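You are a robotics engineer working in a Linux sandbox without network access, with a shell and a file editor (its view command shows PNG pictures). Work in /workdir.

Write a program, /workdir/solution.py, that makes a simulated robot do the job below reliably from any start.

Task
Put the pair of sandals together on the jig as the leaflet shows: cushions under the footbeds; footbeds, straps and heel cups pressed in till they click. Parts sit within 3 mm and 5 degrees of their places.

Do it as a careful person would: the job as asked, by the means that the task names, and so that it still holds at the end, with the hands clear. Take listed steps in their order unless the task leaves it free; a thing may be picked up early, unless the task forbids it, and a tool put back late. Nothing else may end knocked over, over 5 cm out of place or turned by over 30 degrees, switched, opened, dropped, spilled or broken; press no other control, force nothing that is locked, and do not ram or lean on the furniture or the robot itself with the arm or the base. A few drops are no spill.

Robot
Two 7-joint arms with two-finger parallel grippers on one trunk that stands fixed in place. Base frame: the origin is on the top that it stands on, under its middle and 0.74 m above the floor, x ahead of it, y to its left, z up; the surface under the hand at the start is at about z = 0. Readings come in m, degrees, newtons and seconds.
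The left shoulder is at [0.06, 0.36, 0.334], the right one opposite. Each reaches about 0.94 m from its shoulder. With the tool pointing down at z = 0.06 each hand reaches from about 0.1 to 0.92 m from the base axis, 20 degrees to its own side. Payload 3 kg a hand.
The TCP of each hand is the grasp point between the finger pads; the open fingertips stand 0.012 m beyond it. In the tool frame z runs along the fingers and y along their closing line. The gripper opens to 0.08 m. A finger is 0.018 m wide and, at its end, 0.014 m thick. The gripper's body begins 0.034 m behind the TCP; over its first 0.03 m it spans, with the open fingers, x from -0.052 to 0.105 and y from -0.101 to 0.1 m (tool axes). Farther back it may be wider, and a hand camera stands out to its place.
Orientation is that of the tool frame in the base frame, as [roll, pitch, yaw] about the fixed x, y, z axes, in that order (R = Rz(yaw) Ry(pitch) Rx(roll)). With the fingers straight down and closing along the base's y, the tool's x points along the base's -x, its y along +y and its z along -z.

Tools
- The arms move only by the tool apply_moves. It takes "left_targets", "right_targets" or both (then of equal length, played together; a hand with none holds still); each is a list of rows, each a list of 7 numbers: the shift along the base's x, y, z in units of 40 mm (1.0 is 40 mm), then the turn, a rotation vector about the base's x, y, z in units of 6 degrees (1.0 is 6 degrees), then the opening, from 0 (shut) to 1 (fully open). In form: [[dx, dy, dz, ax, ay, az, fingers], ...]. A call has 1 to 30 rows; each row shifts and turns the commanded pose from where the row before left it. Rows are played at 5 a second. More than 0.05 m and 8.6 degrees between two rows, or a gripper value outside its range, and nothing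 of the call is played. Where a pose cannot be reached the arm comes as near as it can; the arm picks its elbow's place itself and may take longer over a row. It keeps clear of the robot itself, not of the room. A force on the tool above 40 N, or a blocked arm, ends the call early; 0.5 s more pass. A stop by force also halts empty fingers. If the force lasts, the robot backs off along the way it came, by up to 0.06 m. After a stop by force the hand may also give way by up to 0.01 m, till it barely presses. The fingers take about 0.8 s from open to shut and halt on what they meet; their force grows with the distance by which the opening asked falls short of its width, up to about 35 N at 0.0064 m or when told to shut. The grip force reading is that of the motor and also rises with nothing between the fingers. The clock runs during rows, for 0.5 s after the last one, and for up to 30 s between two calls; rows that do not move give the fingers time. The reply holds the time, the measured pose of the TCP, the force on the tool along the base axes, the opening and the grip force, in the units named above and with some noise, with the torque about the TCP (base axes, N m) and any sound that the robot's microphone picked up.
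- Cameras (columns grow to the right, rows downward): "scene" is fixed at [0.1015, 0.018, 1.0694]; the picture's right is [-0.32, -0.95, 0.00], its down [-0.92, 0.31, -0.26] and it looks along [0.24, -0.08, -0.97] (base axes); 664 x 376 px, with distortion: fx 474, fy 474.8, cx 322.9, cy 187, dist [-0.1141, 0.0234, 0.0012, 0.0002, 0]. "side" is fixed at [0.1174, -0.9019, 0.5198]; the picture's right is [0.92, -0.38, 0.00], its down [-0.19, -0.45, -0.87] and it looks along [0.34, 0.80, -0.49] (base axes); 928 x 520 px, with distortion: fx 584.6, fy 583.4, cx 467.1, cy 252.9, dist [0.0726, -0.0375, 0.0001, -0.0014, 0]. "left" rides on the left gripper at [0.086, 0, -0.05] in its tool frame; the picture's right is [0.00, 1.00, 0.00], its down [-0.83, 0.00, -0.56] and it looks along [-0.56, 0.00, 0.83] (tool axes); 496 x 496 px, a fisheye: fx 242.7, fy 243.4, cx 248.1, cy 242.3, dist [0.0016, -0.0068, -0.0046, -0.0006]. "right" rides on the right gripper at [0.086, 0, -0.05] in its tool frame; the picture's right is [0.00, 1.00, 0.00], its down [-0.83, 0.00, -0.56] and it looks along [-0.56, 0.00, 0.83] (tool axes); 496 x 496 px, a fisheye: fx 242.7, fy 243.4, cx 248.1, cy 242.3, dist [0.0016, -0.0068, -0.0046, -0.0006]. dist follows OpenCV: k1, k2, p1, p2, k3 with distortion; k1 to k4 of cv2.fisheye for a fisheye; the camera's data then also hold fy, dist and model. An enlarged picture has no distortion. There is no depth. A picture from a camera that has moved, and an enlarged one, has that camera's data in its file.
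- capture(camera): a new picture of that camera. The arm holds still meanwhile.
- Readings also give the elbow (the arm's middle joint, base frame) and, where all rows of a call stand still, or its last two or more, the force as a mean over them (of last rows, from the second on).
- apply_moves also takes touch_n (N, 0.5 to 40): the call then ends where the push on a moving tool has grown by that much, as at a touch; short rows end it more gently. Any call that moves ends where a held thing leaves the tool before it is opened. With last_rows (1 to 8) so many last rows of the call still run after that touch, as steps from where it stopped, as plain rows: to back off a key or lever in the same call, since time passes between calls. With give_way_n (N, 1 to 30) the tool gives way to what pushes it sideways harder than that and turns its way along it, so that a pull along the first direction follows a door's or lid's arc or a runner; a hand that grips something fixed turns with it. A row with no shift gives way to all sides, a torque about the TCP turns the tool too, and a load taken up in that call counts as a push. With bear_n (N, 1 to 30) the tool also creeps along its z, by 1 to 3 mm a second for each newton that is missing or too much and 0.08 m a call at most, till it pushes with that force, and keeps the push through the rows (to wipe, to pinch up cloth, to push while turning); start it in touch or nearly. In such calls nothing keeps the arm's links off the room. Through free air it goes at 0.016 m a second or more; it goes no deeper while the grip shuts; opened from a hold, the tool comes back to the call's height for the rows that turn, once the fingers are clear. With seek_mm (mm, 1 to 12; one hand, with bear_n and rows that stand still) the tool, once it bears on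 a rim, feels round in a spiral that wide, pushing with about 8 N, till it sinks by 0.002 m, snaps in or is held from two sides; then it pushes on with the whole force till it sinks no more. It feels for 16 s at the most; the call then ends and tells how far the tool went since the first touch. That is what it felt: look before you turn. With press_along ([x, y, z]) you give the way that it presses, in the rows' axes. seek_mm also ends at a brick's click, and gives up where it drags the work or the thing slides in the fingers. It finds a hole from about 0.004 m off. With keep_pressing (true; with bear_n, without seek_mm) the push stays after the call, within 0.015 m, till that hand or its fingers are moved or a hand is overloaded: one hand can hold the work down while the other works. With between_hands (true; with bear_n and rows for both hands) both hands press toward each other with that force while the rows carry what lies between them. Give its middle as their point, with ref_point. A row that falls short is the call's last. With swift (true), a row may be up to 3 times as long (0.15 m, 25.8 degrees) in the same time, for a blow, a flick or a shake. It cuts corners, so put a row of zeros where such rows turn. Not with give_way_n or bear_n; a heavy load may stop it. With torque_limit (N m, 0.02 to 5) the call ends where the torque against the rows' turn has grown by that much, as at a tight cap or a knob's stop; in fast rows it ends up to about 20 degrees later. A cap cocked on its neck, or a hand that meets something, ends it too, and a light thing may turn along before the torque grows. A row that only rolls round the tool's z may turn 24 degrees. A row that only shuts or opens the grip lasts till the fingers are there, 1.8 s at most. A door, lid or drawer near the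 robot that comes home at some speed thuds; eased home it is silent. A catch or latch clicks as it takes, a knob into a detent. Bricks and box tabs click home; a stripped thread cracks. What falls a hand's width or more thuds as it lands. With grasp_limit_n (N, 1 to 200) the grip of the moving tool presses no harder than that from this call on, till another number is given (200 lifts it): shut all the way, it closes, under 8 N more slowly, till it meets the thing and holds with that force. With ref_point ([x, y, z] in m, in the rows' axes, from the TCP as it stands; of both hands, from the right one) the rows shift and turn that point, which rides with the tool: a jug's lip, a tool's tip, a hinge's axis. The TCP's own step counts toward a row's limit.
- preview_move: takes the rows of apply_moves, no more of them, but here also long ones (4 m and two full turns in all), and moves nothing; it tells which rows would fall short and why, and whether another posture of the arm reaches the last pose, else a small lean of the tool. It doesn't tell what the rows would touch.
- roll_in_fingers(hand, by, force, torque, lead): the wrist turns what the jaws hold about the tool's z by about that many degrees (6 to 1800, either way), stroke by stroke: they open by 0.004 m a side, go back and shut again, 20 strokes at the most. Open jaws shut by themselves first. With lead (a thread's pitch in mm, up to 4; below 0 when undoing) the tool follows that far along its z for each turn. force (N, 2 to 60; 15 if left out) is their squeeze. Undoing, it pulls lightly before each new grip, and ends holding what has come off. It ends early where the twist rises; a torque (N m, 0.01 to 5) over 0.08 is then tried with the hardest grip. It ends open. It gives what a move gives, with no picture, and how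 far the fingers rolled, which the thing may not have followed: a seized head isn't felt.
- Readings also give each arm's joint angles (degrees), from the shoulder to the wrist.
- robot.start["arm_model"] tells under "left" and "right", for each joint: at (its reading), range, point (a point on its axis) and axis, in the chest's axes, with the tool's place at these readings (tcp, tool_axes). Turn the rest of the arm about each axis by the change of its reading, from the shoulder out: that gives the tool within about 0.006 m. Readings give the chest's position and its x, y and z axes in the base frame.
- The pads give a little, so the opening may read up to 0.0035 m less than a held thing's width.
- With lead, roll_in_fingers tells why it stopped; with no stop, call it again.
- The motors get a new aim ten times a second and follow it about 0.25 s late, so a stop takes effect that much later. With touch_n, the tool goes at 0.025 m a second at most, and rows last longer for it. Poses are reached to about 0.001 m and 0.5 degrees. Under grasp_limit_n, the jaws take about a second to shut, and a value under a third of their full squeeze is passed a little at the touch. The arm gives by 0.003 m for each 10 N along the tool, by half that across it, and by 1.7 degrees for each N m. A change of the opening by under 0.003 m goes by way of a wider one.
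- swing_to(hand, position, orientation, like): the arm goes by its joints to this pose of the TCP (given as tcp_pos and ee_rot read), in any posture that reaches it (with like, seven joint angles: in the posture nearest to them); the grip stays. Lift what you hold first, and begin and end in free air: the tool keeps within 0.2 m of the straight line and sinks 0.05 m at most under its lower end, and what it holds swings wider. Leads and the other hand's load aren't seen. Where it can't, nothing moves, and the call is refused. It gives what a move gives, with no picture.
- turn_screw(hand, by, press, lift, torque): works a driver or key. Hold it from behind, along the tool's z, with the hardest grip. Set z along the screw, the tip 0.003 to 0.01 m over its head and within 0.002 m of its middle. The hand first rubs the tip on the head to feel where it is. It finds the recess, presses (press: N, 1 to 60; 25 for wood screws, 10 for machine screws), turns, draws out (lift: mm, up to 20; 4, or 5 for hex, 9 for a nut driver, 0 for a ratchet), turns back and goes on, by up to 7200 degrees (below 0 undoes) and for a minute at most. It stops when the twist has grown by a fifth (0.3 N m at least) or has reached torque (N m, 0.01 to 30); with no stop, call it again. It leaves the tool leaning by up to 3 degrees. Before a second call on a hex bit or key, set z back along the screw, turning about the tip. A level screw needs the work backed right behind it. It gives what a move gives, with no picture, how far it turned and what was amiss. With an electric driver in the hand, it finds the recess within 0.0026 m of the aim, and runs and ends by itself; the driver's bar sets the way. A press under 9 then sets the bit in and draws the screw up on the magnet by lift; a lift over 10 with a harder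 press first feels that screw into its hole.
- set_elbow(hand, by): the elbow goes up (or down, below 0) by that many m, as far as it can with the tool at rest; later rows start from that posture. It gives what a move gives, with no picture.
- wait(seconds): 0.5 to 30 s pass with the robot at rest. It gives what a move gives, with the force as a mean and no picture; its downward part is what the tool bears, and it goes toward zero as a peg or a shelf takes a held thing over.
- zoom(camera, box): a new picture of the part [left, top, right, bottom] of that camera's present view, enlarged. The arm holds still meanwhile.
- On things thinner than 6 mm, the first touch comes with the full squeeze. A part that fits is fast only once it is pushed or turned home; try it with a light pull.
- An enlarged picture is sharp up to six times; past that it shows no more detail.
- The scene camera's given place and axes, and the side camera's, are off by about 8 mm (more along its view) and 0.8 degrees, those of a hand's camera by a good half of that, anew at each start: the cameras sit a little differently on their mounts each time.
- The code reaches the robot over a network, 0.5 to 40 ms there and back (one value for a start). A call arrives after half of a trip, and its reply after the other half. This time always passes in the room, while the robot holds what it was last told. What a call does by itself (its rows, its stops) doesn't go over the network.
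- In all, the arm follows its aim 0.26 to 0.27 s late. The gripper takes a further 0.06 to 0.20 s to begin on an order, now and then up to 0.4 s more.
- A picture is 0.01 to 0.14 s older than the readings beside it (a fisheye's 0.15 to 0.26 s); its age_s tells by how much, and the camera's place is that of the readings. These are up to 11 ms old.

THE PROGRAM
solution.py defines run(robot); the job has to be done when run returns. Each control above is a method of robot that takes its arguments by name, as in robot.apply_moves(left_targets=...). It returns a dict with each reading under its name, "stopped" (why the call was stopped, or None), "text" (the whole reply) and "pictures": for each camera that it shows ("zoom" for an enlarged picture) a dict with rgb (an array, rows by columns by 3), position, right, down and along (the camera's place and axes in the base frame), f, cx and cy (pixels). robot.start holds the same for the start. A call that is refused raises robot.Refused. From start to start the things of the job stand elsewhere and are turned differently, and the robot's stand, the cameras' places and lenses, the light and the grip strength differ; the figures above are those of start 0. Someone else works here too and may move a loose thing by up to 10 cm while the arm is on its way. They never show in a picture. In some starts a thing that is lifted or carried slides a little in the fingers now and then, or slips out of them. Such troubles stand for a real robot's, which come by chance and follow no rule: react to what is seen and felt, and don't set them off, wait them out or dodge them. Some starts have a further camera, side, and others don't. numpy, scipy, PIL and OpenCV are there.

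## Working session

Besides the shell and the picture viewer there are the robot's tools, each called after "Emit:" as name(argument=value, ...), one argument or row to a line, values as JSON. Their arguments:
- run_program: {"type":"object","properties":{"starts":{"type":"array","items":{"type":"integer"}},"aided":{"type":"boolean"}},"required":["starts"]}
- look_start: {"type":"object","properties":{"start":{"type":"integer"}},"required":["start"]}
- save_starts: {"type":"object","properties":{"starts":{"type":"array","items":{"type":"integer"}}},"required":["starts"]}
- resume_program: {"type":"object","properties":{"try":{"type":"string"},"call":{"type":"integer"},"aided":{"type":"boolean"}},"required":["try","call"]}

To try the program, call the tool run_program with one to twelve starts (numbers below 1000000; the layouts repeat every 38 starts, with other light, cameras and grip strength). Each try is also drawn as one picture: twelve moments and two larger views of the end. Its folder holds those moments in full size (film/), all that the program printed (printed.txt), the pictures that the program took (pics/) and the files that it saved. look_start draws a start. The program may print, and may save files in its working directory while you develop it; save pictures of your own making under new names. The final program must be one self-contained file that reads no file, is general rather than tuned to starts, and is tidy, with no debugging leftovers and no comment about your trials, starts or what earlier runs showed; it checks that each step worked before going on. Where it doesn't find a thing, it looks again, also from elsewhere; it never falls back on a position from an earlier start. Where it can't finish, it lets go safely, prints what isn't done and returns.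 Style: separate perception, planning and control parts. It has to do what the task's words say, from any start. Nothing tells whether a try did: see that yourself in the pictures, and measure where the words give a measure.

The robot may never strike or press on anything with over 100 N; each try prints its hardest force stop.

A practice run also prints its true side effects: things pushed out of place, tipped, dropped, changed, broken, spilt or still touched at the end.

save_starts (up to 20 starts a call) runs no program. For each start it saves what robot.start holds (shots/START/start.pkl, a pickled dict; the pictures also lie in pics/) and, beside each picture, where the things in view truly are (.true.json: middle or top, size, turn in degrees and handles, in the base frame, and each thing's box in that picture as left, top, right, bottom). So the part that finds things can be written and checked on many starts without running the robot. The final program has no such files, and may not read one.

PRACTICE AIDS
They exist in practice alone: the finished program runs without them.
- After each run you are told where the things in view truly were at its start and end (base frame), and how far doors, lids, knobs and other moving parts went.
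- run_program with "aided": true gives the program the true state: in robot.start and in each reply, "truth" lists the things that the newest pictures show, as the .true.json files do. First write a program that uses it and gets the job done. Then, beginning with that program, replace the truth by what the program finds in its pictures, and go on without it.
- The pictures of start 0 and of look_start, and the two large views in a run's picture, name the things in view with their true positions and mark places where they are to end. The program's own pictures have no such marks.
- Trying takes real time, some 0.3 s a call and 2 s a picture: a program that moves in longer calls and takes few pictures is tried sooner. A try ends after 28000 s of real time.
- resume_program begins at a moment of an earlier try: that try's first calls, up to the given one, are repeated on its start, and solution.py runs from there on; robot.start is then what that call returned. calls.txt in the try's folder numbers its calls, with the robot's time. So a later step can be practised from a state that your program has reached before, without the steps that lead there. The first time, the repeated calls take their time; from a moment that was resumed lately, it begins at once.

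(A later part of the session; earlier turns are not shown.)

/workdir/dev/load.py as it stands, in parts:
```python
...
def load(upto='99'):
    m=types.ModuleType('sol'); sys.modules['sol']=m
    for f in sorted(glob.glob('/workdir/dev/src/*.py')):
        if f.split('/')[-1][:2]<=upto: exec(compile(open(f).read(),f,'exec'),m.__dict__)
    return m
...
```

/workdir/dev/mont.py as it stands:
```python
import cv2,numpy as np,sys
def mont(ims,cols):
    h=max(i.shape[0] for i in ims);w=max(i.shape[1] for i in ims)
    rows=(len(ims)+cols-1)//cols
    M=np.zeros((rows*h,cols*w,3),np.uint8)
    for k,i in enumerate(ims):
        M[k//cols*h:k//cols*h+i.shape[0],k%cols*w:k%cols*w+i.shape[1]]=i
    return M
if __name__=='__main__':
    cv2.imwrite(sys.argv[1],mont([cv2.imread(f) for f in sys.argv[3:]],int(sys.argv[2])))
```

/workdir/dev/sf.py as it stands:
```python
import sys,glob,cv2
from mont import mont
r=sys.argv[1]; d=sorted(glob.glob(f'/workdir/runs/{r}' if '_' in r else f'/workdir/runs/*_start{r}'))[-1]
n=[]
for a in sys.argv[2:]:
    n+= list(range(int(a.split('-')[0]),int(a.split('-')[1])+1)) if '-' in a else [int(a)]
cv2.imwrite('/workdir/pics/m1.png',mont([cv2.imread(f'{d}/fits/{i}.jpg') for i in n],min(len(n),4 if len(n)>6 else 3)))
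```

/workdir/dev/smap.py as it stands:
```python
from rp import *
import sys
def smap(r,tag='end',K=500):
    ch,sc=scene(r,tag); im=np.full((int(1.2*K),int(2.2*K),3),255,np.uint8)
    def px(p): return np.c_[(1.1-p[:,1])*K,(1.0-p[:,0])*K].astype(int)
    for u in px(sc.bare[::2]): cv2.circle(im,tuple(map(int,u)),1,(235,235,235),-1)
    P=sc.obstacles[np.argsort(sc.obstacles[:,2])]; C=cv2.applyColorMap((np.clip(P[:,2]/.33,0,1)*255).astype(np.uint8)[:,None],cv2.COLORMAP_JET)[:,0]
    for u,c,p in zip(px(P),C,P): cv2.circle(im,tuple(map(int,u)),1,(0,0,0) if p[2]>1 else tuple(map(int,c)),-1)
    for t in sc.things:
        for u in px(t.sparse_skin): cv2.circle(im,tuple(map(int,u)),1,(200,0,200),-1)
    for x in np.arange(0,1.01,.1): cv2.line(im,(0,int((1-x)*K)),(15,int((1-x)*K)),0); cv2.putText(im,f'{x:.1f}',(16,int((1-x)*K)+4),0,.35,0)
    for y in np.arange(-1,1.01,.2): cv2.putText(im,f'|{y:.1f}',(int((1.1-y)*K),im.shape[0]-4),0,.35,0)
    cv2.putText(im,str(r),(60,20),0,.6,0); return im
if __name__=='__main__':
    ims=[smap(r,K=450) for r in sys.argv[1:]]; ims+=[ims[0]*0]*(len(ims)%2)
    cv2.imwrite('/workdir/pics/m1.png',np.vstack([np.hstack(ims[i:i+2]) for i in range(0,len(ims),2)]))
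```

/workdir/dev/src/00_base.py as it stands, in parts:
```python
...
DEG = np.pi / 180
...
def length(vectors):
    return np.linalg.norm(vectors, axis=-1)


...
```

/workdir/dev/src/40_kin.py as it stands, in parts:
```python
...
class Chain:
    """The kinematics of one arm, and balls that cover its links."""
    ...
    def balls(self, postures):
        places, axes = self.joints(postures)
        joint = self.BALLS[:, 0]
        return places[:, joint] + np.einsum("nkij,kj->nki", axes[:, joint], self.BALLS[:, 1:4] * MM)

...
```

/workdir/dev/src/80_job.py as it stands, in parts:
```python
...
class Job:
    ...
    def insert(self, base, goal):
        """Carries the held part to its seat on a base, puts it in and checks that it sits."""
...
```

View /workdir/pics/m1.png

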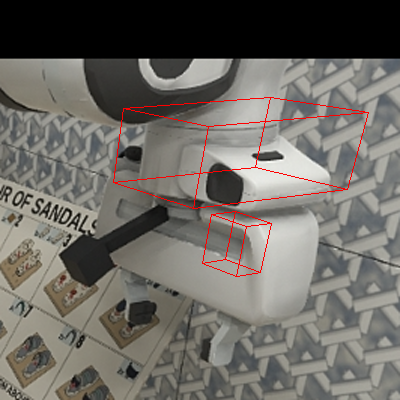

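```bash
cd /workdir/dev; cat > /tmp/b2.py <<'E'
import sys; sys.path.insert(0,'/workdir/dev')
from rp import *
A,B=pickle.load(open('/tmp/ab.pkl','rb')); R=Chain.RADII
G=np.array([length(b[9:,None]-b[None,:5])-R[9:,None]-R[:5] for r,h,q,ch in A for b in ch[h].balls(q)])
print((G.min(0)*1000).round().astype(int).T)
for i in (0,1):
    g=G[:,i].min(1); prev=None
    for k in np.argsort(g)[:60]:
        q=A[k][2]
        if prev is None or all(np.abs(q-p)[2:6].max()>8*DEG for p in prev): print(i+9,round(g[k]*1000),(q/DEG).round()); prev=(prev or [])+[q]
print(A[0][3]['left'].limits.T/DEG)
E
python /tmp/b2.py; grep -n "instep strap" /workdir/runs/027_start27/dev.txt | head -50 | cut -c1-200
```

```text
[[ 16  24  24  28  36  17  16  33  14  44  42  69  22 101 114]
 [ 20  19  22  19  35  17  16  32  12  48  58  68  17 123  96]
 [ 55  61  62  64 112  51  59  72  59  79  73 102  44 142 140]
 [ 68  73 125 127 162  97 119 150 146 176 176 195 142 237 233]
 [130 134 204 206 231 166 197 236 234 270 270 287 238 330 324]]
9 16 [ -19.    0.   59.  166. -101.    6.   57.]
9 20 [-24.  -3.  56. 164. -86.  10.  46.]
9 20 [ -48.    1.  -34.  169. -102.    8.  139.]
9 20 [  2. -42. -62. 171. -54.  46. -54.]
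9 25 [  63.    9.  -46.  166. -124.   -9.  -25.]
9 27 [  -1.   35.  -75.  161. -116.  -21.   51.]
9 28 [  56.   10.  -41.  168. -135.  -13.  -24.]
9 30 [-75. -14. 105. 160. -78. -30. -17.]
9 30 [  -3.   32.  -74.  159. -100.  -20.   35.]
9 31 [  8. -38. -58. 168. -58.  55.  15.]
9 31 [  78.   15.  -44.  164. -112.  -18.  -45.]
9 32 [  16.  -18.   47.  167. -107.   -4.  -43.]
9 32 [ 50. -12. -68. 171. -39.  18. -99.]
9 35 [ 78. -10. -88. 172. -18.  56.  13.]
9 35 [-28.  -7.  50. 162. -69.  15.  35.]
9 36 [114. -45. -66. 172. -35.  64.  45.]
9 38 [-105.  -28.  108.  164. -142.  -28.  -65.]
9 38 [  69.    6.  -46.  162. -109.    0.  -20.]
9 39 [ -94.  -18.  122.  160. -114.  -29.  -26.]
9 39 [ 37. -25.  27. 167. -82.  22. -36.]
9 41 [118. -12. -76. 172. -22.  57.   6.]
9 45 [ 29.   8. -48. 163. -76. -26.  -3.]
9 45 [   3.   20.  -69.  159. -125.  -19.    3.]
9 46 [ -98.  -22.  125.  161. -129.  -30.  -34.]
9 47 [ 39. -24.  20. 168. -88.  13. -22.]
9 48 [  17.   14.  -38.  162. -113.  -26.  -13.]
9 48 [  51.   23.  -46.  163. -135.  -24.  -51.]
9 50 [ -57.  -12.   84.  161. -134.  -29.  -34.]
9 52 [ -94.  -21.   94.  163. -147.  -27.  -58.]
9 53 [-30.  -9.  14. 168. -55.  20. -37.]
9 53 [ 59. -10. -43. 171. -47.  29. -29.]
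9 55 [ -77.  -16.   81.  163. -143.  -26.  -59.]
9 55 [ 33.  13. -26. 166. -81. -20. -46.]
9 59 [106. -33. -47. 172. -36.  64.   5.]
10 19 [ 88.  17. -77. 172.  24.  57. -18.]
10 24 [-13.  16.  54. 167. 137. -19.  50.]
10 27 [-149.   14.   73.  164.  132.  -18.  121.]
10 28 [-10. -40.  57. 172.  50.  70.  -1.]
10 29 [-34. -20.  95. 172.  19.  55. -23.]
10 31 [-11.  15.  46. 164. 118. -18.  41.]
10 35 [-18.   7. -48. 167.  37.  10. -42.]
10 36 [-41. -34.  60. 172.  41.  51. -24.]
10 37 [ 104.  -27. -108.  164.  141.  -28.   59.]
10 39 [-126.   14.   64.  162.  132.  -17. -187.]
10 39 [-44.  14.  35. 167. 135. -22.  34.]
10 40 [ 62.  11. -52. 162.  55.  35.  -5.]
10 41 [-32.   8.  48. 164.  75. -26.   2.]
10 42 [-73. -15.  81. 172.  17.  57. -14.]
10 43 [ 86. -21. -92. 164. 143. -26.  55.]
10 44 [-19.  14.  37. 163. 112. -26.  12.]
10 47 [-123.  -31.   45.  172.   47.   61.   15.]
10 48 [130.   9. -75. 171.   4.  57. -13.]
10 48 [ 88. -24. -21. 167.  85.  24.  28.]
10 48 [-91. -33.  49. 172.  42.  38.  54.]
10 52 [-38.  20.  44. 162. 132. -25.  32.]
10 56 [ 126.  -22. -119.  162.  147.  -28.   42.]
10 56 [-100.  -24.   64.  165.   42.   33.  105.]
10 57 [103. -15. -40. 166. 118.  -6.  35.]
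10 60 [ 23. -33.  48. 172.  34.  64.  -8.]
10 61 [ 39. -39.  12. 169.  67.  53.  23.]
10 63 [ 51. -30.  -7. 168.  54.  46.  29.]
10 63 [ 72. -18. -11. 168.  46.  35.  17.]
10 63 [ 28. -16. -60. 157. 110. -11. -43.]
10 64 [-34.   7. -36. 166.  25.  10. -35.]
10 64 [-58. -15.  66. 171.  15.  57. -12.]
10 65 [  1.  14.  35. 161.  82. -20.  23.]
10 65 [ 69. -15. -71. 163. 144. -28.  53.]
10 66 [-37.   2.  52. 165.  46.  -1.   4.]
10 66 [ 98. -20. -33. 169.  14.  28. -29.]
10 67 [-38.  21. -19. 163.  64. -22. -21.]
[[-164.  -99. -164.    6. -164.  -33. -119.]
 [ 164.   99.  164.  174.  164.  179.  209.]]
136:  535.3    found instep strap [ 0.12 -0.23  0.01] 1.28 lean 90
142:  535.3    found instep strap [0.57 0.31 0.03] 1.34 lean 0
621: 1270.2 step ======== instep strap -1 real 1650 cpu 391
622: 1270.2 pick left instep strap at [0.57 0.31 0.03] lean 0 hold [ 0.  0. 25.] w56 tilt 14 cost 2.4 lift 0.064
626: 1276.2   #119 track instep strap e0.82 c0.94 s1.00 d [1.  0.2 0.2 0.  0.  0.9] TRUE-err [ 0.9 -0.2 -0.2] yaw 0.0 tilt 0.0/0 
629: 1279.5   #120 track instep strap e0.85 c0.93 s1.00 d [-0.2  0.1 -0.1  0.   0.   0. ] TRUE-err [ 0.7 -0.1 -0.2] yaw 0.1 tilt 0.0/0 
634: 1285.7   #121 measure_load instep strap e0.79 c0.93 s0.91 d [-0.   0.2  0.4  0.1  0.1 -0. ] TRUE-err [ 0.3 -0.1  0.6] yaw 0.1 tilt 0.2/0 
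640: 1291.5 SETBACK in insert : the instep strap slipped out of the fingers [  9.  -7.  -5. 130.  36.  11. -95.]
641: 1291.5 search_near [0.68 0.34 0.  ] ['instep strap']
645: 1297.3 study instep strap [0.74 0.51 0.01] 0.88
647: 1297.3 search_near [0.68 0.34 0.  ] ['instep strap']
649: 1305.8 study instep strap [0.74 0.52 0.01] 1.00
651: 1305.8 search_near [0.68 0.34 0.  ] ['instep strap']
653: 1313.8 study instep strap [0.76 0.51 0.01] 1.15
663: 1339.4 pick right instep strap at [ 0.12 -0.23  0.01] lean 90 hold [ 0.  0. 37.] w51 tilt 48 cost 11.7 lift 0.050
668: 1352.4   #122 track instep strap e0.93 c0.97 s1.00 d [ 0.4 -0.2 -0.   0.  -0.  -0.1] TRUE-err [-0.2  0.2 -0.2] yaw -0.2 tilt 90.0/90 
670: 1354.7   #123 track instep strap e0.93 c0.97 s1.00 d [-0.   0.1  0.  -0.  -0.  -0. ] TRUE-err [-0.2  0.4 -0.1] yaw -0.2 tilt 90.0/90 
675: 1359.7 SETBACK in pick : the instep strap isn't between the fingers as it should be [ 50.   5.  13. 167.  -2.  56.   1.]
676: 1359.7 search_near [ 0.12 -0.23  0.  ] ['instep strap']
679: 1363.7 study instep strap [ 0.12 -0.23  0.01] 1.26
684: 1376.9   #124 study*21 instep strap e0.89 c0.94 s1.00 d [-1.1  2.1 -0.9  0.   0.  -3.5] TRUE-err [-0.4  0.5  0.1] yaw -77.1 tilt 90.0/90 
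685: 1376.9 pick right instep strap at [ 0.12 -0.23  0.01] lean 90 hold [ 0.  0. 37.] w51 tilt 48 cost 11.7 lift 0.050
689: 1395.4   #125 track instep strap e0.93 c0.97 s1.00 d [ 0.  -0.1 -0.2  0.  -0.  -0.1] TRUE-err [-0.4  0.3 -0.1] yaw -77.2 tilt 90.0/90 
691: 1397.8   #126 track instep strap e0.93 c0.97 s1.00 d [ 0.2  0.3 -0.1  0.  -0.  -0. ] TRUE-err [-0.2  0.6 -0.2] yaw -77.2 tilt 90.0/90 
696: 1403.3 SETBACK in pick : the instep strap isn't between the fingers as it should be [ 49.   5.  13. 167.  -2.  56.   1.]
697: 1403.3 search_near [ 0.12 -0.23  0.  ] ['instep strap']
700: 1407.3 study instep strap [ 0.12 -0.23  0.01] 1.25
704: 1417.5   #127 study*21 instep strap e0.89 c0.97 s1.00 d [  1.6  -3.2  12.9 -15.6   9.    7.5] TRUE-err [-0.5  0.5 -0.5] yaw -22.5 tilt 90.0/90 
705: 1417.5 pick right instep strap at [ 0.12 -0.23  0.01] lean 90 hold [ 0.  0. 37.] w51 tilt 48 cost 12.2 lift 0.050
708: 1432.1   #128 track instep strap e0.93 c0.97 s1.00 d [-0.1  0.1  0.3 -0.   0.   0. ] TRUE-err [-0.6  0.6 -0.2] yaw -22.5 tilt 90.0/90 
710: 1434.4   #129 track instep strap e0.93 c0.97 s1.00 d [ 0.4 -0.2  0.1  0.  -0.  -0. ] TRUE-err [-0.2  0.4 -0.1] yaw -22.5 tilt 90.0/90 
719: 1442.2 SETBACK in pick : the instep strap isn't between the fingers as it should be [ 79.   6. -14. 167.   2.  56.  -2.]
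720: 1442.2 search_near [ 0.12 -0.23  0.  ] ['instep strap']
723: 1446.2 study instep strap [ 0.12 -0.23  0.01] 1.34
729: 1464.1   #130 study*21 instep strap e0.89 c0.95 s1.00 d [ 2.  -1.3 -0.9  0.  -0.   7.6] TRUE-err [ 0.1 -0.1  0.2] yaw 14.6 tilt 90.0/90 
730: 1464.1 pick right instep strap at [ 0.12 -0.23  0.01] lean 90 hold [ 0.  0. 37.] w51 tilt 48 cost 11.7 lift 0.050
733: 1479.7   #131 track instep strap e0.93 c0.97 s1.00 d [ 0.1 -0.  -0.3 -0.   0.   0.1] TRUE-err [ 0.2 -0.1 -0.1] yaw 14.7 tilt 90.0/90 
735: 1482.0   #132 track instep strap e0.93 c0.97 s1.00 d [ 0.1  0.1 -0.1  0.  -0.  -0. ] TRUE-err [ 0.2  0.  -0.2] yaw 14.7 tilt 90.0/90 
740: 1487.6 SETBACK in pick : the instep strap isn't between the fingers as it should be [ 80.   5. -16. 167.   2.  56.  -1.]
741: 1487.6 search_near [ 0.12 -0.23  0.  ] ['instep strap']
744: 1491.8 study instep strap [ 0.12 -0.23  0.01] 1.27
748: 1501.7   #133 study*21 instep strap e0.90 c0.97 s1.00 d [-0.3  1.7 -1.3 -0.   0.  -3.6] TRUE-err [ 0.   0.1 -0.2] yaw -14.3 tilt 90.0/90 
749: 1501.7 pick right instep strap at [ 0.12 -0.23  0.01] lean 90 hold [ 0.  0. 37.] w51 tilt 48 cost 11.7 lift 0.050
752: 1516.8   #134 track instep strap e0.93 c0.97 s1.00 d [ 0.1  0.1  0.1 -0.   0.  -0.1] TRUE-err [ 0.1  0.2 -0.1] yaw -14.3 tilt 90.0/90 
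754: 1519.1   #135 track instep strap e0.93 c0.97 s1.00 d [ 0.1 -0.   0.   0.  -0.   0. ] TRUE-err [ 0.3  0.1 -0.1] yaw -14.3 tilt 90.0/90 
763: 1527.4 SETBACK in pick : the instep strap isn't between the fingers as it should be [ 50.   5.  12. 167.  -2.  56.   1.]
764: 1527.4 search_near [ 0.12 -0.23  0.  ] ['instep strap']
767: 1531.5 study instep strap [ 0.12 -0.23  0.01] 1.34
778: 1550.0   #136 study*21 instep strap e0.89 c0.94 s1.00 d [-1.2  2.3  1.8  0.  -0.  -3.5] TRUE-err [-0.6  0.  -0.1] yaw -21.8 tilt 90.0/90 
779: 1550.0 pick right instep strap at [ 0.12 -0.23  0.01] lean 90 hold [ 0.  0. 37.] w51 tilt 48 cost 11.7 lift 0.050
```

```bash
cd /workdir/dev; sed -n 636,700p /workdir/runs/027_start27/dev.txt | cut -c1-190; python sf.py 027_start27 123 124 126 127
```

```text
 1287.8     swing   [0.6789, 0.3448, 0.4311] F [-0.2, 0.3, 0.9] op 0.0549   [  9.  -7.  -5. 130.  36.  11. -95.]
 1287.8 INJECTED DROP
 1288.9     apply 1x [0. 0. 0.] f80  [0.679, 0.3448, 0.431] F [0.0, 0.4, -0.4] op 0.0802  ['heard: thud'] 
 1291.5     apply 1x [0. 0. 0.] f0  [0.679, 0.3447, 0.4309] F [-0.6, 0.6, -0.1] op 0.0   
 1291.5 SETBACK in insert : the instep strap slipped out of the fingers [  9.  -7.  -5. 130.  36.  11. -95.]
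 1291.5 search_near [0.68 0.34 0.  ] ['instep strap']
 1293.1     apply 1x [0. 0. 0.] f80  [0.679, 0.3447, 0.4308] F [-1.2, 0.4, -0.4] op 0.0797   
 1295.0     swing   [0.5385, 0.4037, 0.2812] F [-1.1, -0.5, 0.8] op 0.0797   [ -18.   -8.   12.  136.    2.   52. -142.]
 1296.3     swing   [0.6192, 0.411, 0.2206] F [0.4, -0.3, -0.3] op 0.0797   [ -12.   10.    7.  123.   -2.   47. -139.]
 1297.3 study instep strap [0.74 0.51 0.01] 0.88
 1297.3 SETBACK in study : no camera can be brought to a place [ -12.   10.    7.  123.   -2.   47. -139.]
 1297.3 search_near [0.68 0.34 0.  ] ['instep strap']
 1304.8     swing   [0.6136, 0.4061, 0.2208] F [-0.8, -0.2, 0.2] op 0.0797   [ -7.   9.   3. 124.  -1.  46.  41.]
 1305.8 study instep strap [0.74 0.52 0.01] 1.00
 1305.8 SETBACK in study : no camera can be brought to a place [ -7.   9.   3. 124.  -1.  46.  41.]
 1305.8 search_near [0.68 0.34 0.  ] ['instep strap']
 1312.8     swing   [0.61, 0.4143, 0.1854] F [-0.4, 0.9, 0.0] op 0.0797   [-15.  13.  10. 126.  -3.  42. -48.]
 1313.8 study instep strap [0.76 0.51 0.01] 1.15
 1313.8 SETBACK in study : no camera can be brought to a place [-15.  13.  10. 126.  -3.  42. -48.]
 1313.8 survey 
 1320.3     swing   [0.4382, 0.3596, 0.6278] F [0.4, -0.2, -0.3] op 0.0797   [ -0. -25.   0. 100.   0. 105.  -0.]
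 1322.9     swing   [0.42, -0.3362, 0.4231] F [0.0, -0.2, 0.6] op 0.0799   [ 10. -34.   3. 139. -18.  80. -74.]
 1326.0     swing   [0.4195, -0.1378, 0.4233] F [0.1, -0.1, 0.1] op 0.0799   [ 17. -18.  19. 123. -10.  86. -53.]
 1329.7     swing   [0.4196, 0.0632, 0.423] F [0.8, 0.2, 0.7] op 0.0799   [ 51.  10.   4.  91. -12.  96. -35.]
 1333.1     swing   [0.4386, -0.3605, 0.6274] F [0.3, -0.9, -0.5] op 0.0799   [  0. -25.  -0. 100.   0. 105.   0.]
 1335.0     swing   [0.4196, 0.1357, 0.4228] F [0.2, -0.9, 0.2] op 0.0797   [ 35. -17.   4. 122. -14.  87. -50.]
 1338.4     swing   [0.4204, 0.3354, 0.4228] F [-0.8, -1.2, 0.1] op 0.0797   [ 12. -34.   2. 138. -19.  81. -73.]
 1339.4 pick right instep strap at [ 0.12 -0.23  0.01] lean 90 hold [ 0.  0. 37.] w51 tilt 48 cost 11.7 lift 0.050
 1347.0     swing   [0.4394, 0.359, 0.6273] F [-0.5, -0.2, 0.2] op 0.0797   [ -1. -25.   0. 100.   0. 105.  -0.]
 1348.3     swing   [0.4634, -0.2467, 0.4592] F [0.4, 0.5, -0.3] op 0.0799   [ 13. -18.   3. 117.  -0.  93.   0.]
 1350.5     swing   [0.1271, -0.2263, 0.0691] F [0.5, 0.2, -0.2] op 0.0799   [ 45.   5.  18. 167.  -2.  56.   2.]
 1351.4     apply 1x [0. 0. 0.] f65  [0.1271, -0.2263, 0.0691] F [-0.9, 0.4, 0.2] op 0.0649   
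 1352.4   #122 track instep strap e0.93 c0.97 s1.00 d [ 0.4 -0.2 -0.   0.  -0.  -0.1] TRUE-err [-0.2  0.2 -0.2] yaw -0.2 tilt 90.0/90 
 1353.7     apply 3x [  0.6  -0.3 -30.3] f65  [0.1296, -0.226, 0.0386] F [0.1, 0.7, -0.2] op 0.0649   
 1354.7   #123 track instep strap e0.93 c0.97 s1.00 d [-0.   0.1  0.  -0.  -0.  -0. ] TRUE-err [-0.2  0.4 -0.1] yaw -0.2 tilt 90.0/90 
 1356.1     apply 4x [ -1.8  -0.4 -19.4] f65 {'touch_n': 6} [0.1277, -0.226, 0.0187] F [-0.4, -0.9, -0.4] op 0.0649   
 1357.6     apply 1x [0. 0. 0.] f0  [0.1278, -0.2261, 0.0187] F [0.7, 0.3, 0.0] op 0.0544   
 1358.6     apply 1x [0. 0. 0.] f65  [0.1278, -0.2261, 0.0187] F [-0.6, 0.0, 0.5] op 0.0651   
 1359.7     apply 3x [ 0.   0.  50.4] f65  [0.1265, -0.2266, 0.0693] F [-0.7, 0.5, 0.0] op 0.0651   
 1359.7 SETBACK in pick : the instep strap isn't between the fingers as it should be [ 50.   5.  13. 167.  -2.  56.   1.]
 1359.7 search_near [ 0.12 -0.23  0.  ] ['instep strap']
 1360.9     apply 1x [0. 0. 0.] f80  [0.1268, -0.2261, 0.0696] F [0.0, 0.1, -0.3] op 0.0799   
 1362.7     swing   [0.2005, -0.1579, 0.2135] F [0.1, -0.5, 0.4] op 0.0799   [ 54. -28.  -2. 163.   3.  70.   6.]
 1363.7 study instep strap [ 0.12 -0.23  0.01] 1.26
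 1367.8     swing   [0.1626, -0.1768, 0.1462] F [-0.1, 0.5, -0.2] op 0.0799   [106. -33. -47. 172. -36.  64.   5.]
 1370.0     swing   [0.0982, -0.1502, 0.1466] F [0.2, -0.2, -0.4] op 0.0799   [117. -29. -42. 171. -25.  60.  11.]
 1374.3     swing   [0.1876, 0.0496, 0.3012] F [0.1, 0.0, -0.3] op 0.0799   [  39.  -26.   25.  152. -123.   -4.  -37.]
 1375.8     swing   [0.1244, -0.1851, 0.135] F [0.0, 0.1, 0.1] op 0.0799   [  14.  -12.   47.  164. -158.  -26.  -50.]
 1376.9   #124 study*21 instep strap e0.89 c0.94 s1.00 d [-1.1  2.1 -0.9  0.   0.  -3.5] TRUE-err [-0.4  0.5  0.1] yaw -77.1 tilt 90.0/90 
 1376.9 pick right instep strap at [ 0.12 -0.23  0.01] lean 90 hold [ 0.  0. 37.] w51 tilt 48 cost 11.7 lift 0.050
 1390.0     swing   [0.2052, -0.0873, 0.0935] F [-0.7, 0.2, 0.4] op 0.0799   [  16.   -3.   39.  165. -117.   10.  -21.]
 1393.5     swing   [0.1274, -0.2261, 0.0695] F [0.5, -0.4, -0.3] op 0.0799   [ 45.   5.  17. 167.  -2.  56.   1.]
 1394.4     apply 1x [0. 0. 0.] f65  [0.1273, -0.2262, 0.0694] F [0.1, 0.3, 0.0] op 0.0652   
 1395.4   #125 track instep strap e0.93 c0.97 s1.00 d [ 0.  -0.1 -0.2  0.  -0.  -0.1] TRUE-err [-0.4  0.3 -0.1] yaw -77.2 tilt 90.0/90 
 1396.7     apply 3x [  0.3  -0.4 -30.5] f65  [0.127, -0.2262, 0.0384] F [-0.2, 0.1, 0.7] op 0.0652   
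 1397.8   #126 track instep strap e0.93 c0.97 s1.00 d [ 0.2  0.3 -0.1  0.  -0.  -0. ] TRUE-err [-0.2  0.6 -0.2] yaw -77.2 tilt 90.0/90 
 1399.2     apply 4x [  1.1   0.2 -19.5] f65 {'touch_n': 6} [0.1278, -0.2258, 0.0195] F [1.0, 0.0, 0.0] op 0.0652   
 1400.6     apply 1x [0. 0. 0.] f0  [0.1278, -0.2258, 0.0194] F [0.3, -1.5, 0.3] op 0.0544   
 1402.1     apply 1x [0. 0. 0.] f65  [0.1278, -0.2258, 0.0194] F [-1.3, 1.3, -0.1] op 0.0651   
 1403.3     apply 3x [ 0.  0. 50.] f65  [0.1304, -0.2263, 0.0693] F [-0.4, -0.3, 0.4] op 0.0651   
 1403.3 SETBACK in pick : the instep strap isn't between the fingers as it should be [ 49.   5.  13. 167.  -2.  56.   1.]
 1403.3 search_near [ 0.12 -0.23  0.  ] ['instep strap']
 1404.3     apply 1x [0. 0. 0.] f80  [0.1305, -0.2262, 0.0693] F [-0.2, 0.0, 0.4] op 0.08   
 1406.3     swing   [0.2172, -0.1981, 0.2131] F [0.2, -0.3, 0.5] op 0.08   [ 32. -37.   4. 170.  18.  69.  25.]
 1407.3 study instep strap [ 0.12 -0.23  0.01] 1.25
```

View /workdir/pics/m1.png

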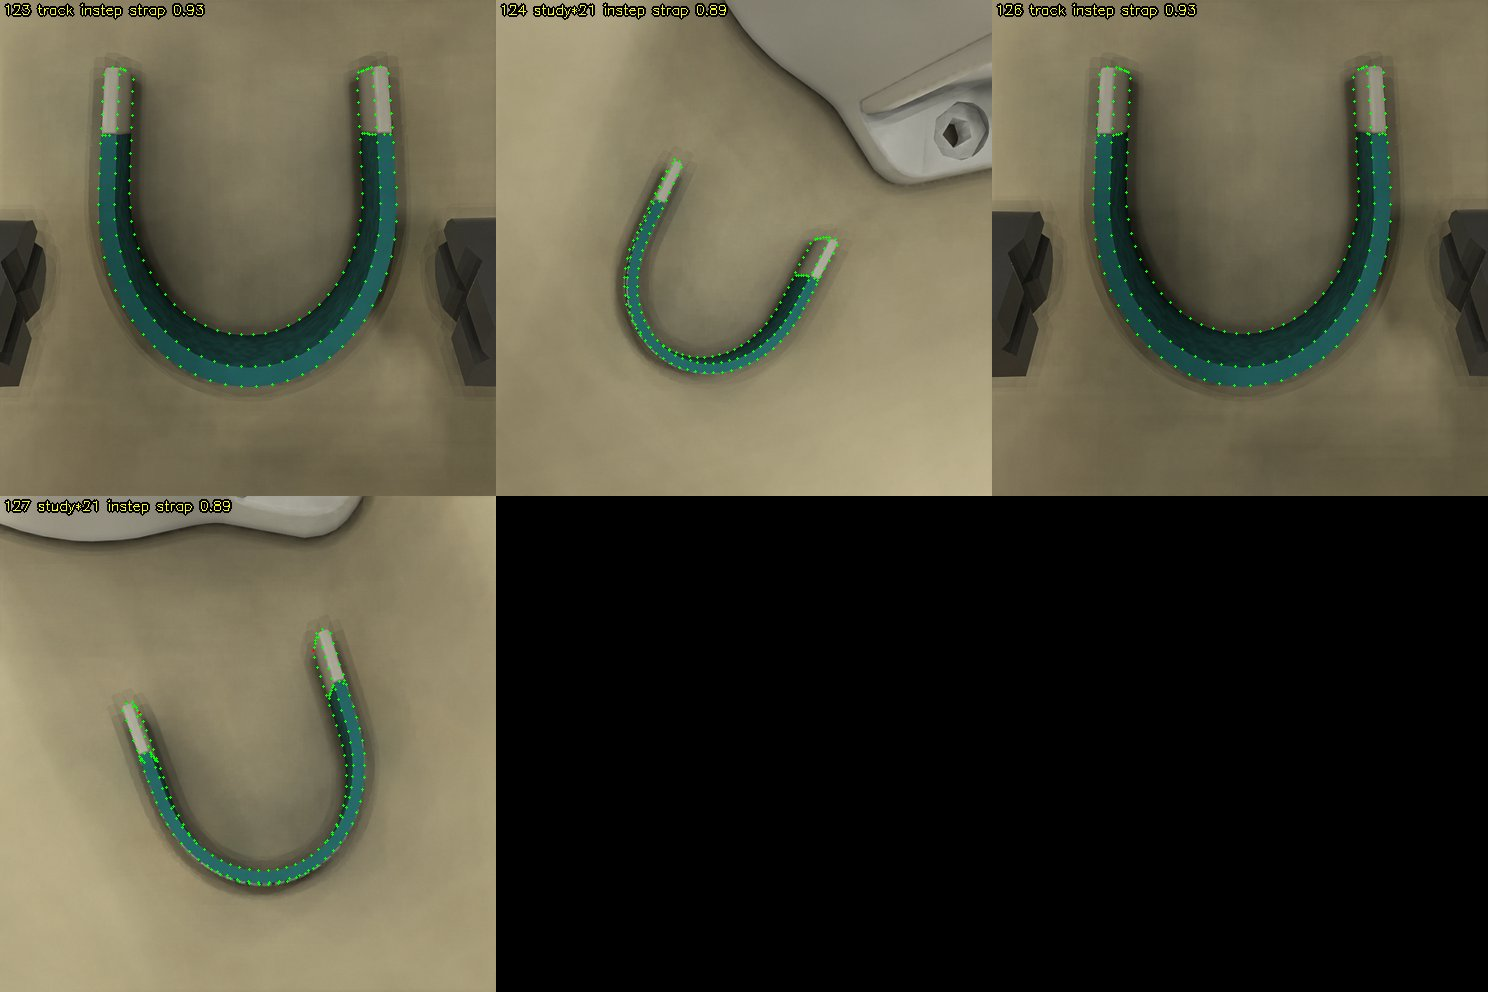

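```bash
cd /workdir/dev; f=/workdir/runs/027_start9/dev.txt; n=$(grep -n "INJECTED" $f | tail -1 | cut -d: -f1); tail -n +$((n-2)) $f | grep -v " apply 1x \[0. 0. 0.\]" | cut -c1-230 | head -48; echo; grep -B9 "no room" $f | grep -v "swing\|apply" | cut -c1-170 | head -20
```

```text
 1923.2 insert 
 1927.4     swing   [0.6, -0.47, 0.3836] F [0.9, 0.4, -0.2] op 0.0514  ['hardest press of base, trunk or arm so far: 44 N'] [ 29. -12. -27. 141.  71. -15. -82.]
 1927.4 INJECTED DROP
 1929.5     wait   [0.6, -0.4701, 0.3836] F [0.8, 0.1, 0.1] op 0.0799  ['hardest press of base, trunk or arm so far: 44 N'] 
 1931.0 SETBACK in insert : the heel cup slipped out of the fingers [ 29. -12. -27. 141.  71. -15. -82.]
 1931.0 search_near [ 0.6  -0.47  0.  ] ['heel cup']
 1935.1     swing   [0.5429, -0.5387, 0.2202] F [-0.1, 0.4, 0.2] op 0.0801  ['hardest press of base, trunk or arm so far: 44 N'] [ -22.    3.    2.  133.   -0.   44. -155.]
 1936.1     wait   [0.5433, -0.5384, 0.2206] F [-0.2, -0.3, -0.1] op 0.0801  ['hardest press of base, trunk or arm so far: 44 N'] 
 1936.1 study heel cup [ 0.57 -0.47  0.01] 0.97
 1957.9     swing   [0.5475, -0.5299, 0.1763] F [-0.6, 0.4, 0.0] op 0.0801  ['hardest press of base, trunk or arm so far: 44 N'] [-14.   8.  -5. 134.   1.  38.  70.]
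 1958.9     wait   [0.5474, -0.5301, 0.1764] F [0.2, 0.0, 0.4] op 0.0801  ['hardest press of base, trunk or arm so far: 44 N'] 
 1960.8     swing   [0.5606, -0.5378, 0.1443] F [0.1, -0.2, 1.2] op 0.0801  ['hardest press of base, trunk or arm so far: 44 N'] [-29.  13.   7. 134.  46.  31.  73.]
 1961.8     wait   [0.5606, -0.5378, 0.1443] F [-0.1, 0.0, -0.1] op 0.0801  ['hardest press of base, trunk or arm so far: 44 N'] 
 1965.5     swing   [0.5683, -0.5223, 0.2702] F [1.0, -0.3, 0.3] op 0.0801  ['hardest press of base, trunk or arm so far: 44 N'] [  7.  -6. -26. 143. -30.  19. -46.]
 1967.0     swing   [0.5069, -0.403, 0.1447] F [0.1, -0.3, 0.2] op 0.0801  ['hardest press of base, trunk or arm so far: 44 N'] [ 11.   2. -20. 151. -68.  15. -79.]
 1968.0     wait   [0.507, -0.4034, 0.1448] F [-0.6, 0.2, 0.2] op 0.0801  ['hardest press of base, trunk or arm so far: 44 N'] 
 1968.0   #238 study*21 heel cup e0.75 c0.97 s1.00 d [ 0.9  0.6 -4.   0.   0.   4.9] TRUE-err [ 316.  -244.8  -42. ] yaw -82.9 tilt 90.0/0 
 1968.0 SETBACK in step : no heel cup was found that a hand can take [ 11.   2. -20. 152. -68.  15. -79.]
 1968.0 wind_up 
 1990.8     swing   [0.6155, -0.4695, 0.3753] F [0.8, 0.0, 0.6] op 0.0801  ['hardest press of base, trunk or arm so far: 44 N'] [ 10. -10. -17. 131. -51.  38. -59.]
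 1993.1     swing   [0.4386, -0.3594, 0.6276] F [0.0, 0.2, -0.3] op 0.0801  ['hardest press of base, trunk or arm so far: 44 N'] [  0. -25.  -0. 100.  -0. 105.   0.]
 1993.1 END real 2351 cpu 590

 1113.5 step ======== toe strap -1 real 1567 cpu 411
 1113.5 pick left toe strap at [0.52 0.03 0.02] lean 0 hold [ 0.  0. 24.] w71 tilt 0 cost 2.2 lift 0.054
 1121.2   #109 track toe strap e0.81 c0.97 s1.00 d [ 0.4 -0.3 -0.4  0.   0.  -0.1] TRUE-err [ 0.1  0.9 -0.6] yaw -0.5 tilt 0.0/0 
 1121.2 SETBACK in pick : there is no room for the hand [ 34.  27.   2. 123.  -2.  30. -12.]
--
 1518.7   #168 track instep strap e0.87 c0.94 s1.00 d [-0.6  1.4 -0.5 -0.   0.  -0.8] TRUE-err [ 0.8  0.3 -0.5] yaw -3.8 tilt 90.0/90 
 1518.7 pick right instep strap at [ 0.46 -0.61  0.01] lean 90 hold [ 0.  0. 37.] w51 tilt 53 cost 14.3 lift 0.050
 1525.6   #169 track instep strap e0.90 c0.94 s1.00 d [-1.   0.1 -0.1 -0.  -0.   0.1] TRUE-err [-0.3  0.3 -0.5] yaw -3.7 tilt 90.0/90 
 1525.6 SETBACK in pick : there is no room for the hand [ -26.   18.    0.  147. -135.   41.  -14.]
--
 1601.5 step ======== ankle strap -1 real 1993 cpu 488
 1601.5 pick left ankle strap at [ 0.51 -0.18  0.02] lean 70 hold [ 0.  0. 26.] w54 tilt 0 cost 22.3 lift 0.050
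 1609.1   #183 track ankle strap e0.79 c0.72 s1.00 d [-0.1  0.   0.2  0.   0.  -0.3] TRUE-err [ 0.3 -0.2  0.3] yaw 0.2 tilt 69.6/69 
 1609.1 SETBACK in pick : there is no room for the hand [46. 45.  5. 90. -5. 45. 47.]
```

```bash
cd /workdir/dev; for s in 12 5; do f=/workdir/runs/027_start$s/dev.txt; n=$(grep -n "INJECTED" $f | tail -1 | cut -d: -f1); tail -n +$((n-1)) $f | grep -v " apply 1x \[0. 0. 0.\]" | awk 'NR==1 || !/ swing /' | cut -c1-190 | head -16; echo; done; python - <<'E'
import cv2,numpy as np
cv2.imwrite('/workdir/pics/m1.png',np.vstack([np.hstack([cv2.imread(f'/workdir/runs/027_start{s}/film.png')[610:990,:640] for s in r]) for r in ((12,5),(9,29))]))
E
```

```text
  673.9     swing   [0.2956, 0.1661, 0.0716] F [-0.2, -0.1, 0.4] op 0.042   [ 50.  31.  15. 117. -16.  38.  71.]
  673.9 INJECTED DROP
  677.4 SETBACK in insert : the left footbed slipped out of the fingers [ 50.  32.  15. 117. -16.  38.  71.]
  677.4 search_near [0.32 0.17 0.  ] ['left footbed']
  683.9 study left footbed [0.32 0.17 0.01] 1.28
  698.9   #72 study*21 left footbed e0.89 c0.92 s1.00 d [ 0.3  2.1  3.   0.  -0.   2.3] TRUE-err [-0.2 -0.4 -0. ] yaw 0.3 tilt 0.0/0 
  698.9 SETBACK in step : no left footbed was found that a hand can take [ 87.   5. -21. 134.   2.  42. 110.]
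  698.9 wind_up 
  718.7 END real 1125 cpu 245

 1548.6     swing   [0.399, -0.2856, 0.1449] F [0.0, 0.4, -1.3] op 0.0548   [ 50. -15. -40. 164. -40.  30. -24.]
 1548.6 INJECTED DROP
 1552.0 SETBACK in insert : the instep strap slipped out of the fingers [ 50. -15. -40. 164. -40.  30. -23.]
 1552.0 search_near [ 0.4  -0.28  0.  ] ['instep strap']
 1557.5 study instep strap [ 0.42 -0.24  0.01] 1.29
 1570.2   #148 study*21 instep strap e0.80 c0.90 s1.00 d [ -5.8  -0.1 -19.1  16.2  -7.8  -6.1] TRUE-err [0.8 0.2 0.5] yaw 51.0 tilt 90.0/90 
 1570.2 pick right instep strap at [ 0.42 -0.24  0.01] lean 90 hold [ 0.  0. 29.] w56 tilt 53 cost 13.6 lift 0.050
 1584.2   #149 track instep strap e0.86 c0.97 s1.00 d [-0.2  0.3 -0.8 -0.   0.   0. ] TRUE-err [ 0.6  0.5 -0.2] yaw 51.0 tilt 90.0/90 
 1585.5     apply 3x [ -0.4   0.1 -30.8] f70  [0.4235, -0.2446, 0.0381] F [1.3, -0.4, -0.1] op 0.0701   
 1586.5   #150 track instep strap e0.84 c0.97 s1.00 d [ 0.1  0.4 -0.4 -0.   0.   0.1] TRUE-err [ 0.6  0.8 -0.7] yaw 51.1 tilt 90.0/90 
 1588.1     apply 5x [ -0.1   1.5 -20.5] f70 {'touch_n': 6} [0.4235, -0.2425, 0.0181] F [-0.2, 0.8, 0.2] op 0.0701   
 1588.9     apply 1x [-0.3 -0.6 -0.5] f70  [0.4228, -0.243, 0.017] F [0.6, -0.6, -1.7] op 0.0701   
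 1591.5     apply 3x [ 0.  0. 52.] f0  [0.4228, -0.2422, 0.0707] F [0.7, -0.4, 0.2] op 0.0547   
 1592.5   #151 measure_load instep strap e0.77 c0.98 s0.92 d [ 0.   0.2  0.7 -0.5  0.1 -0.4] TRUE-err [ 0.6  0.9 -0.6] yaw 35.7 tilt 90.4/90 
 1592.5 insert 
 1599.3   #152 measure_load instep strap e0.78 c0.72 s0.91 d [ 0.6 -0.1  0.2  0.1 -0.3 -0. ] TRUE-err [ 0.8 -0.2  0.4] yaw 0.1 tilt 0.1/0 
```

View /workdir/pics/m1.png

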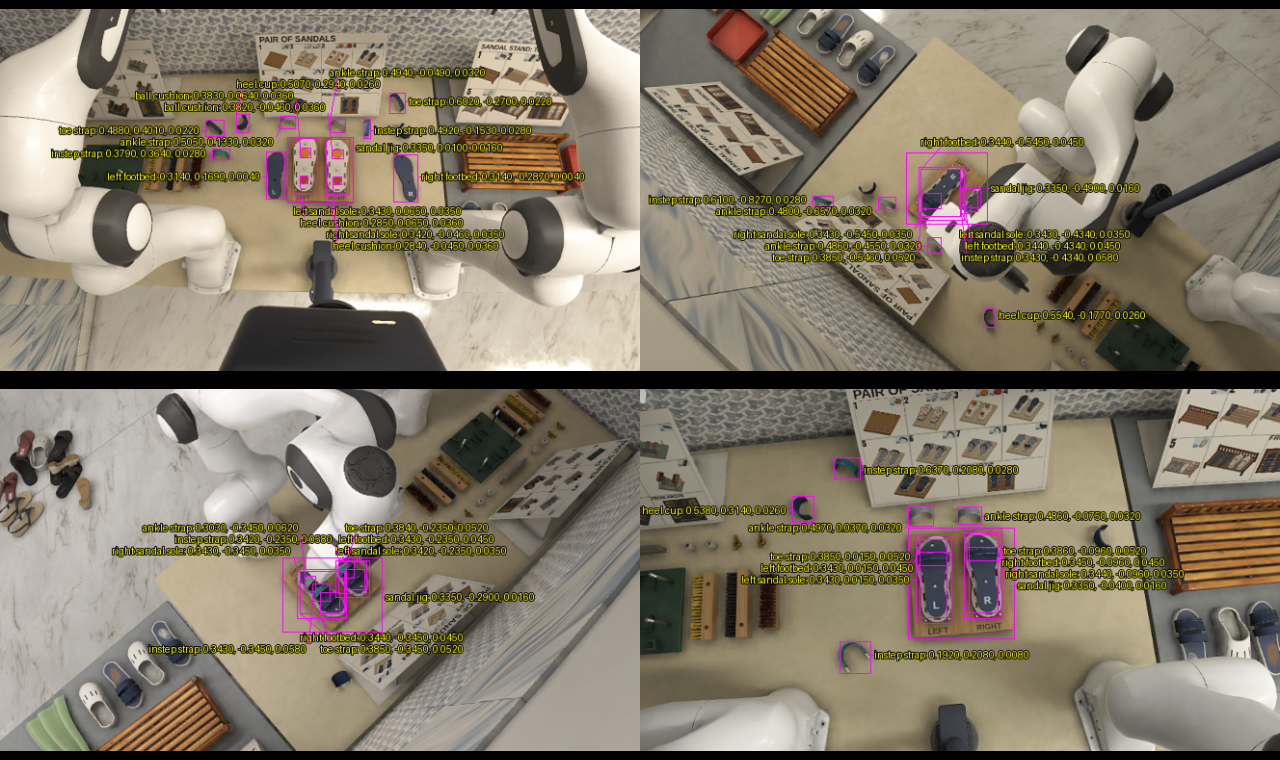

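```bash
cd /workdir/dev; f=/workdir/runs/027_start9/dev.txt; n=$(grep -n "hardest press" $f | head -1 | cut -d: -f1); sed -n "$((n-7)),$((n+8))p" $f | sed "s/\['hardest press of base, trunk or arm so far: 44 N'\]//" | cut -c1-260; python smap.py 027_start9 027_start5
```

```text
 1863.2     swing   [0.6437, 0.0012, 0.7037] F [-0.7, 0.5, -0.5] op 0.0514   [  0.  -2.  30. 100. -16.   8. -71.]
 1865.5     swing   [0.5882, -0.5062, 0.8312] F [-0.2, 0.2, -0.7] op 0.0514   [-24.  -7.  19.  72. -41.  76. -81.]
 1867.7     swing   [0.5823, -0.5618, 0.3776] F [-0.1, -0.1, -0.6] op 0.0514 stopped (right hand): the force on the tool passed its limit at 40 N (the readings are from after the stop) ['the right wrist leant on something, up to 68 N'] [-19.  17.  16.  96. -48
 1867.7 SETBACK in set_down : a swing ended early (stopped (right hand): the force on the tool passed its limit at 40 N (the readings are from after the stop); the commanded pose is now the measured one) [-19.  17.  16.  96. -48. 104. -28.]
 1867.7 set_down 
 1868.7     wait   [0.5823, -0.5618, 0.3775] F [-0.5, -0.4, -0.7] op 0.0514  ['the right wrist leant on something, up to 7 N'] 
 1868.7   #224 measure_load heel cup e0.92 c0.96 s0.93 d [-0.7 -0.3  0.2 -0.2  0.2 -0.1] TRUE-err [ 0.4  0.1 -0.8] yaw 0.7 tilt 18.0/18 
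 1870.3     swing   [0.5825, -0.5614, 0.3765] F [-0.2, 0.1, -0.9] op 0.0514 stopped (right hand): the arm was blocked (hand on something outside) ['the right wrist leant on something, up to 47 N', 'hardest press of base, trunk or arm so far: 44 N'] [-19.  17. 
 1870.3 SETBACK in set_down : a swing ended early (stopped (right hand): the arm was blocked (hand on something outside); the commanded pose is now the measured one) [-19.  17.  16.  96. -48. 103. -27.]
 1870.3 set_down 
 1871.4     wait   [0.5825, -0.5614, 0.3765] F [-0.7, 0.5, -0.7] op 0.0514  ['the right wrist leant on something, up to 5 N', 'hardest press of base, trunk or arm so far: 44 N'] 
 1871.4   #225 measure_load heel cup e0.92 c0.96 s0.93 d [ 0.2  0.1  0.3 -0.  -0.  -0.1] TRUE-err [-0.2  0.7 -0.6] yaw 0.5 tilt 18.4/19 
 1873.6     swing   [0.56, -0.4234, 0.4389] F [-0.1, -0.6, 0.2] op 0.0514  ['the right wrist leant on something, up to 17 N', 'hardest press of base, trunk or arm so far: 44 N'] [-16.  -1.  21. 106. -32.  95. -27.]
 1875.4     swing   [0.4773, -0.6099, 0.217] F [0.2, 0.6, -0.5] op 0.0514   [-32.  32.  12.  95. -24. 110. -14.]
 1876.5     swing   [0.4768, -0.6105, 0.0974] F [0.1, 0.0, 1.0] op 0.0514   [-31.  43.  10.  96. -25.  99. -10.]
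 1877.5     wait   [0.477, -0.6105, 0.097] F [0.6, 0.1, 0.2] op 0.0514   
```

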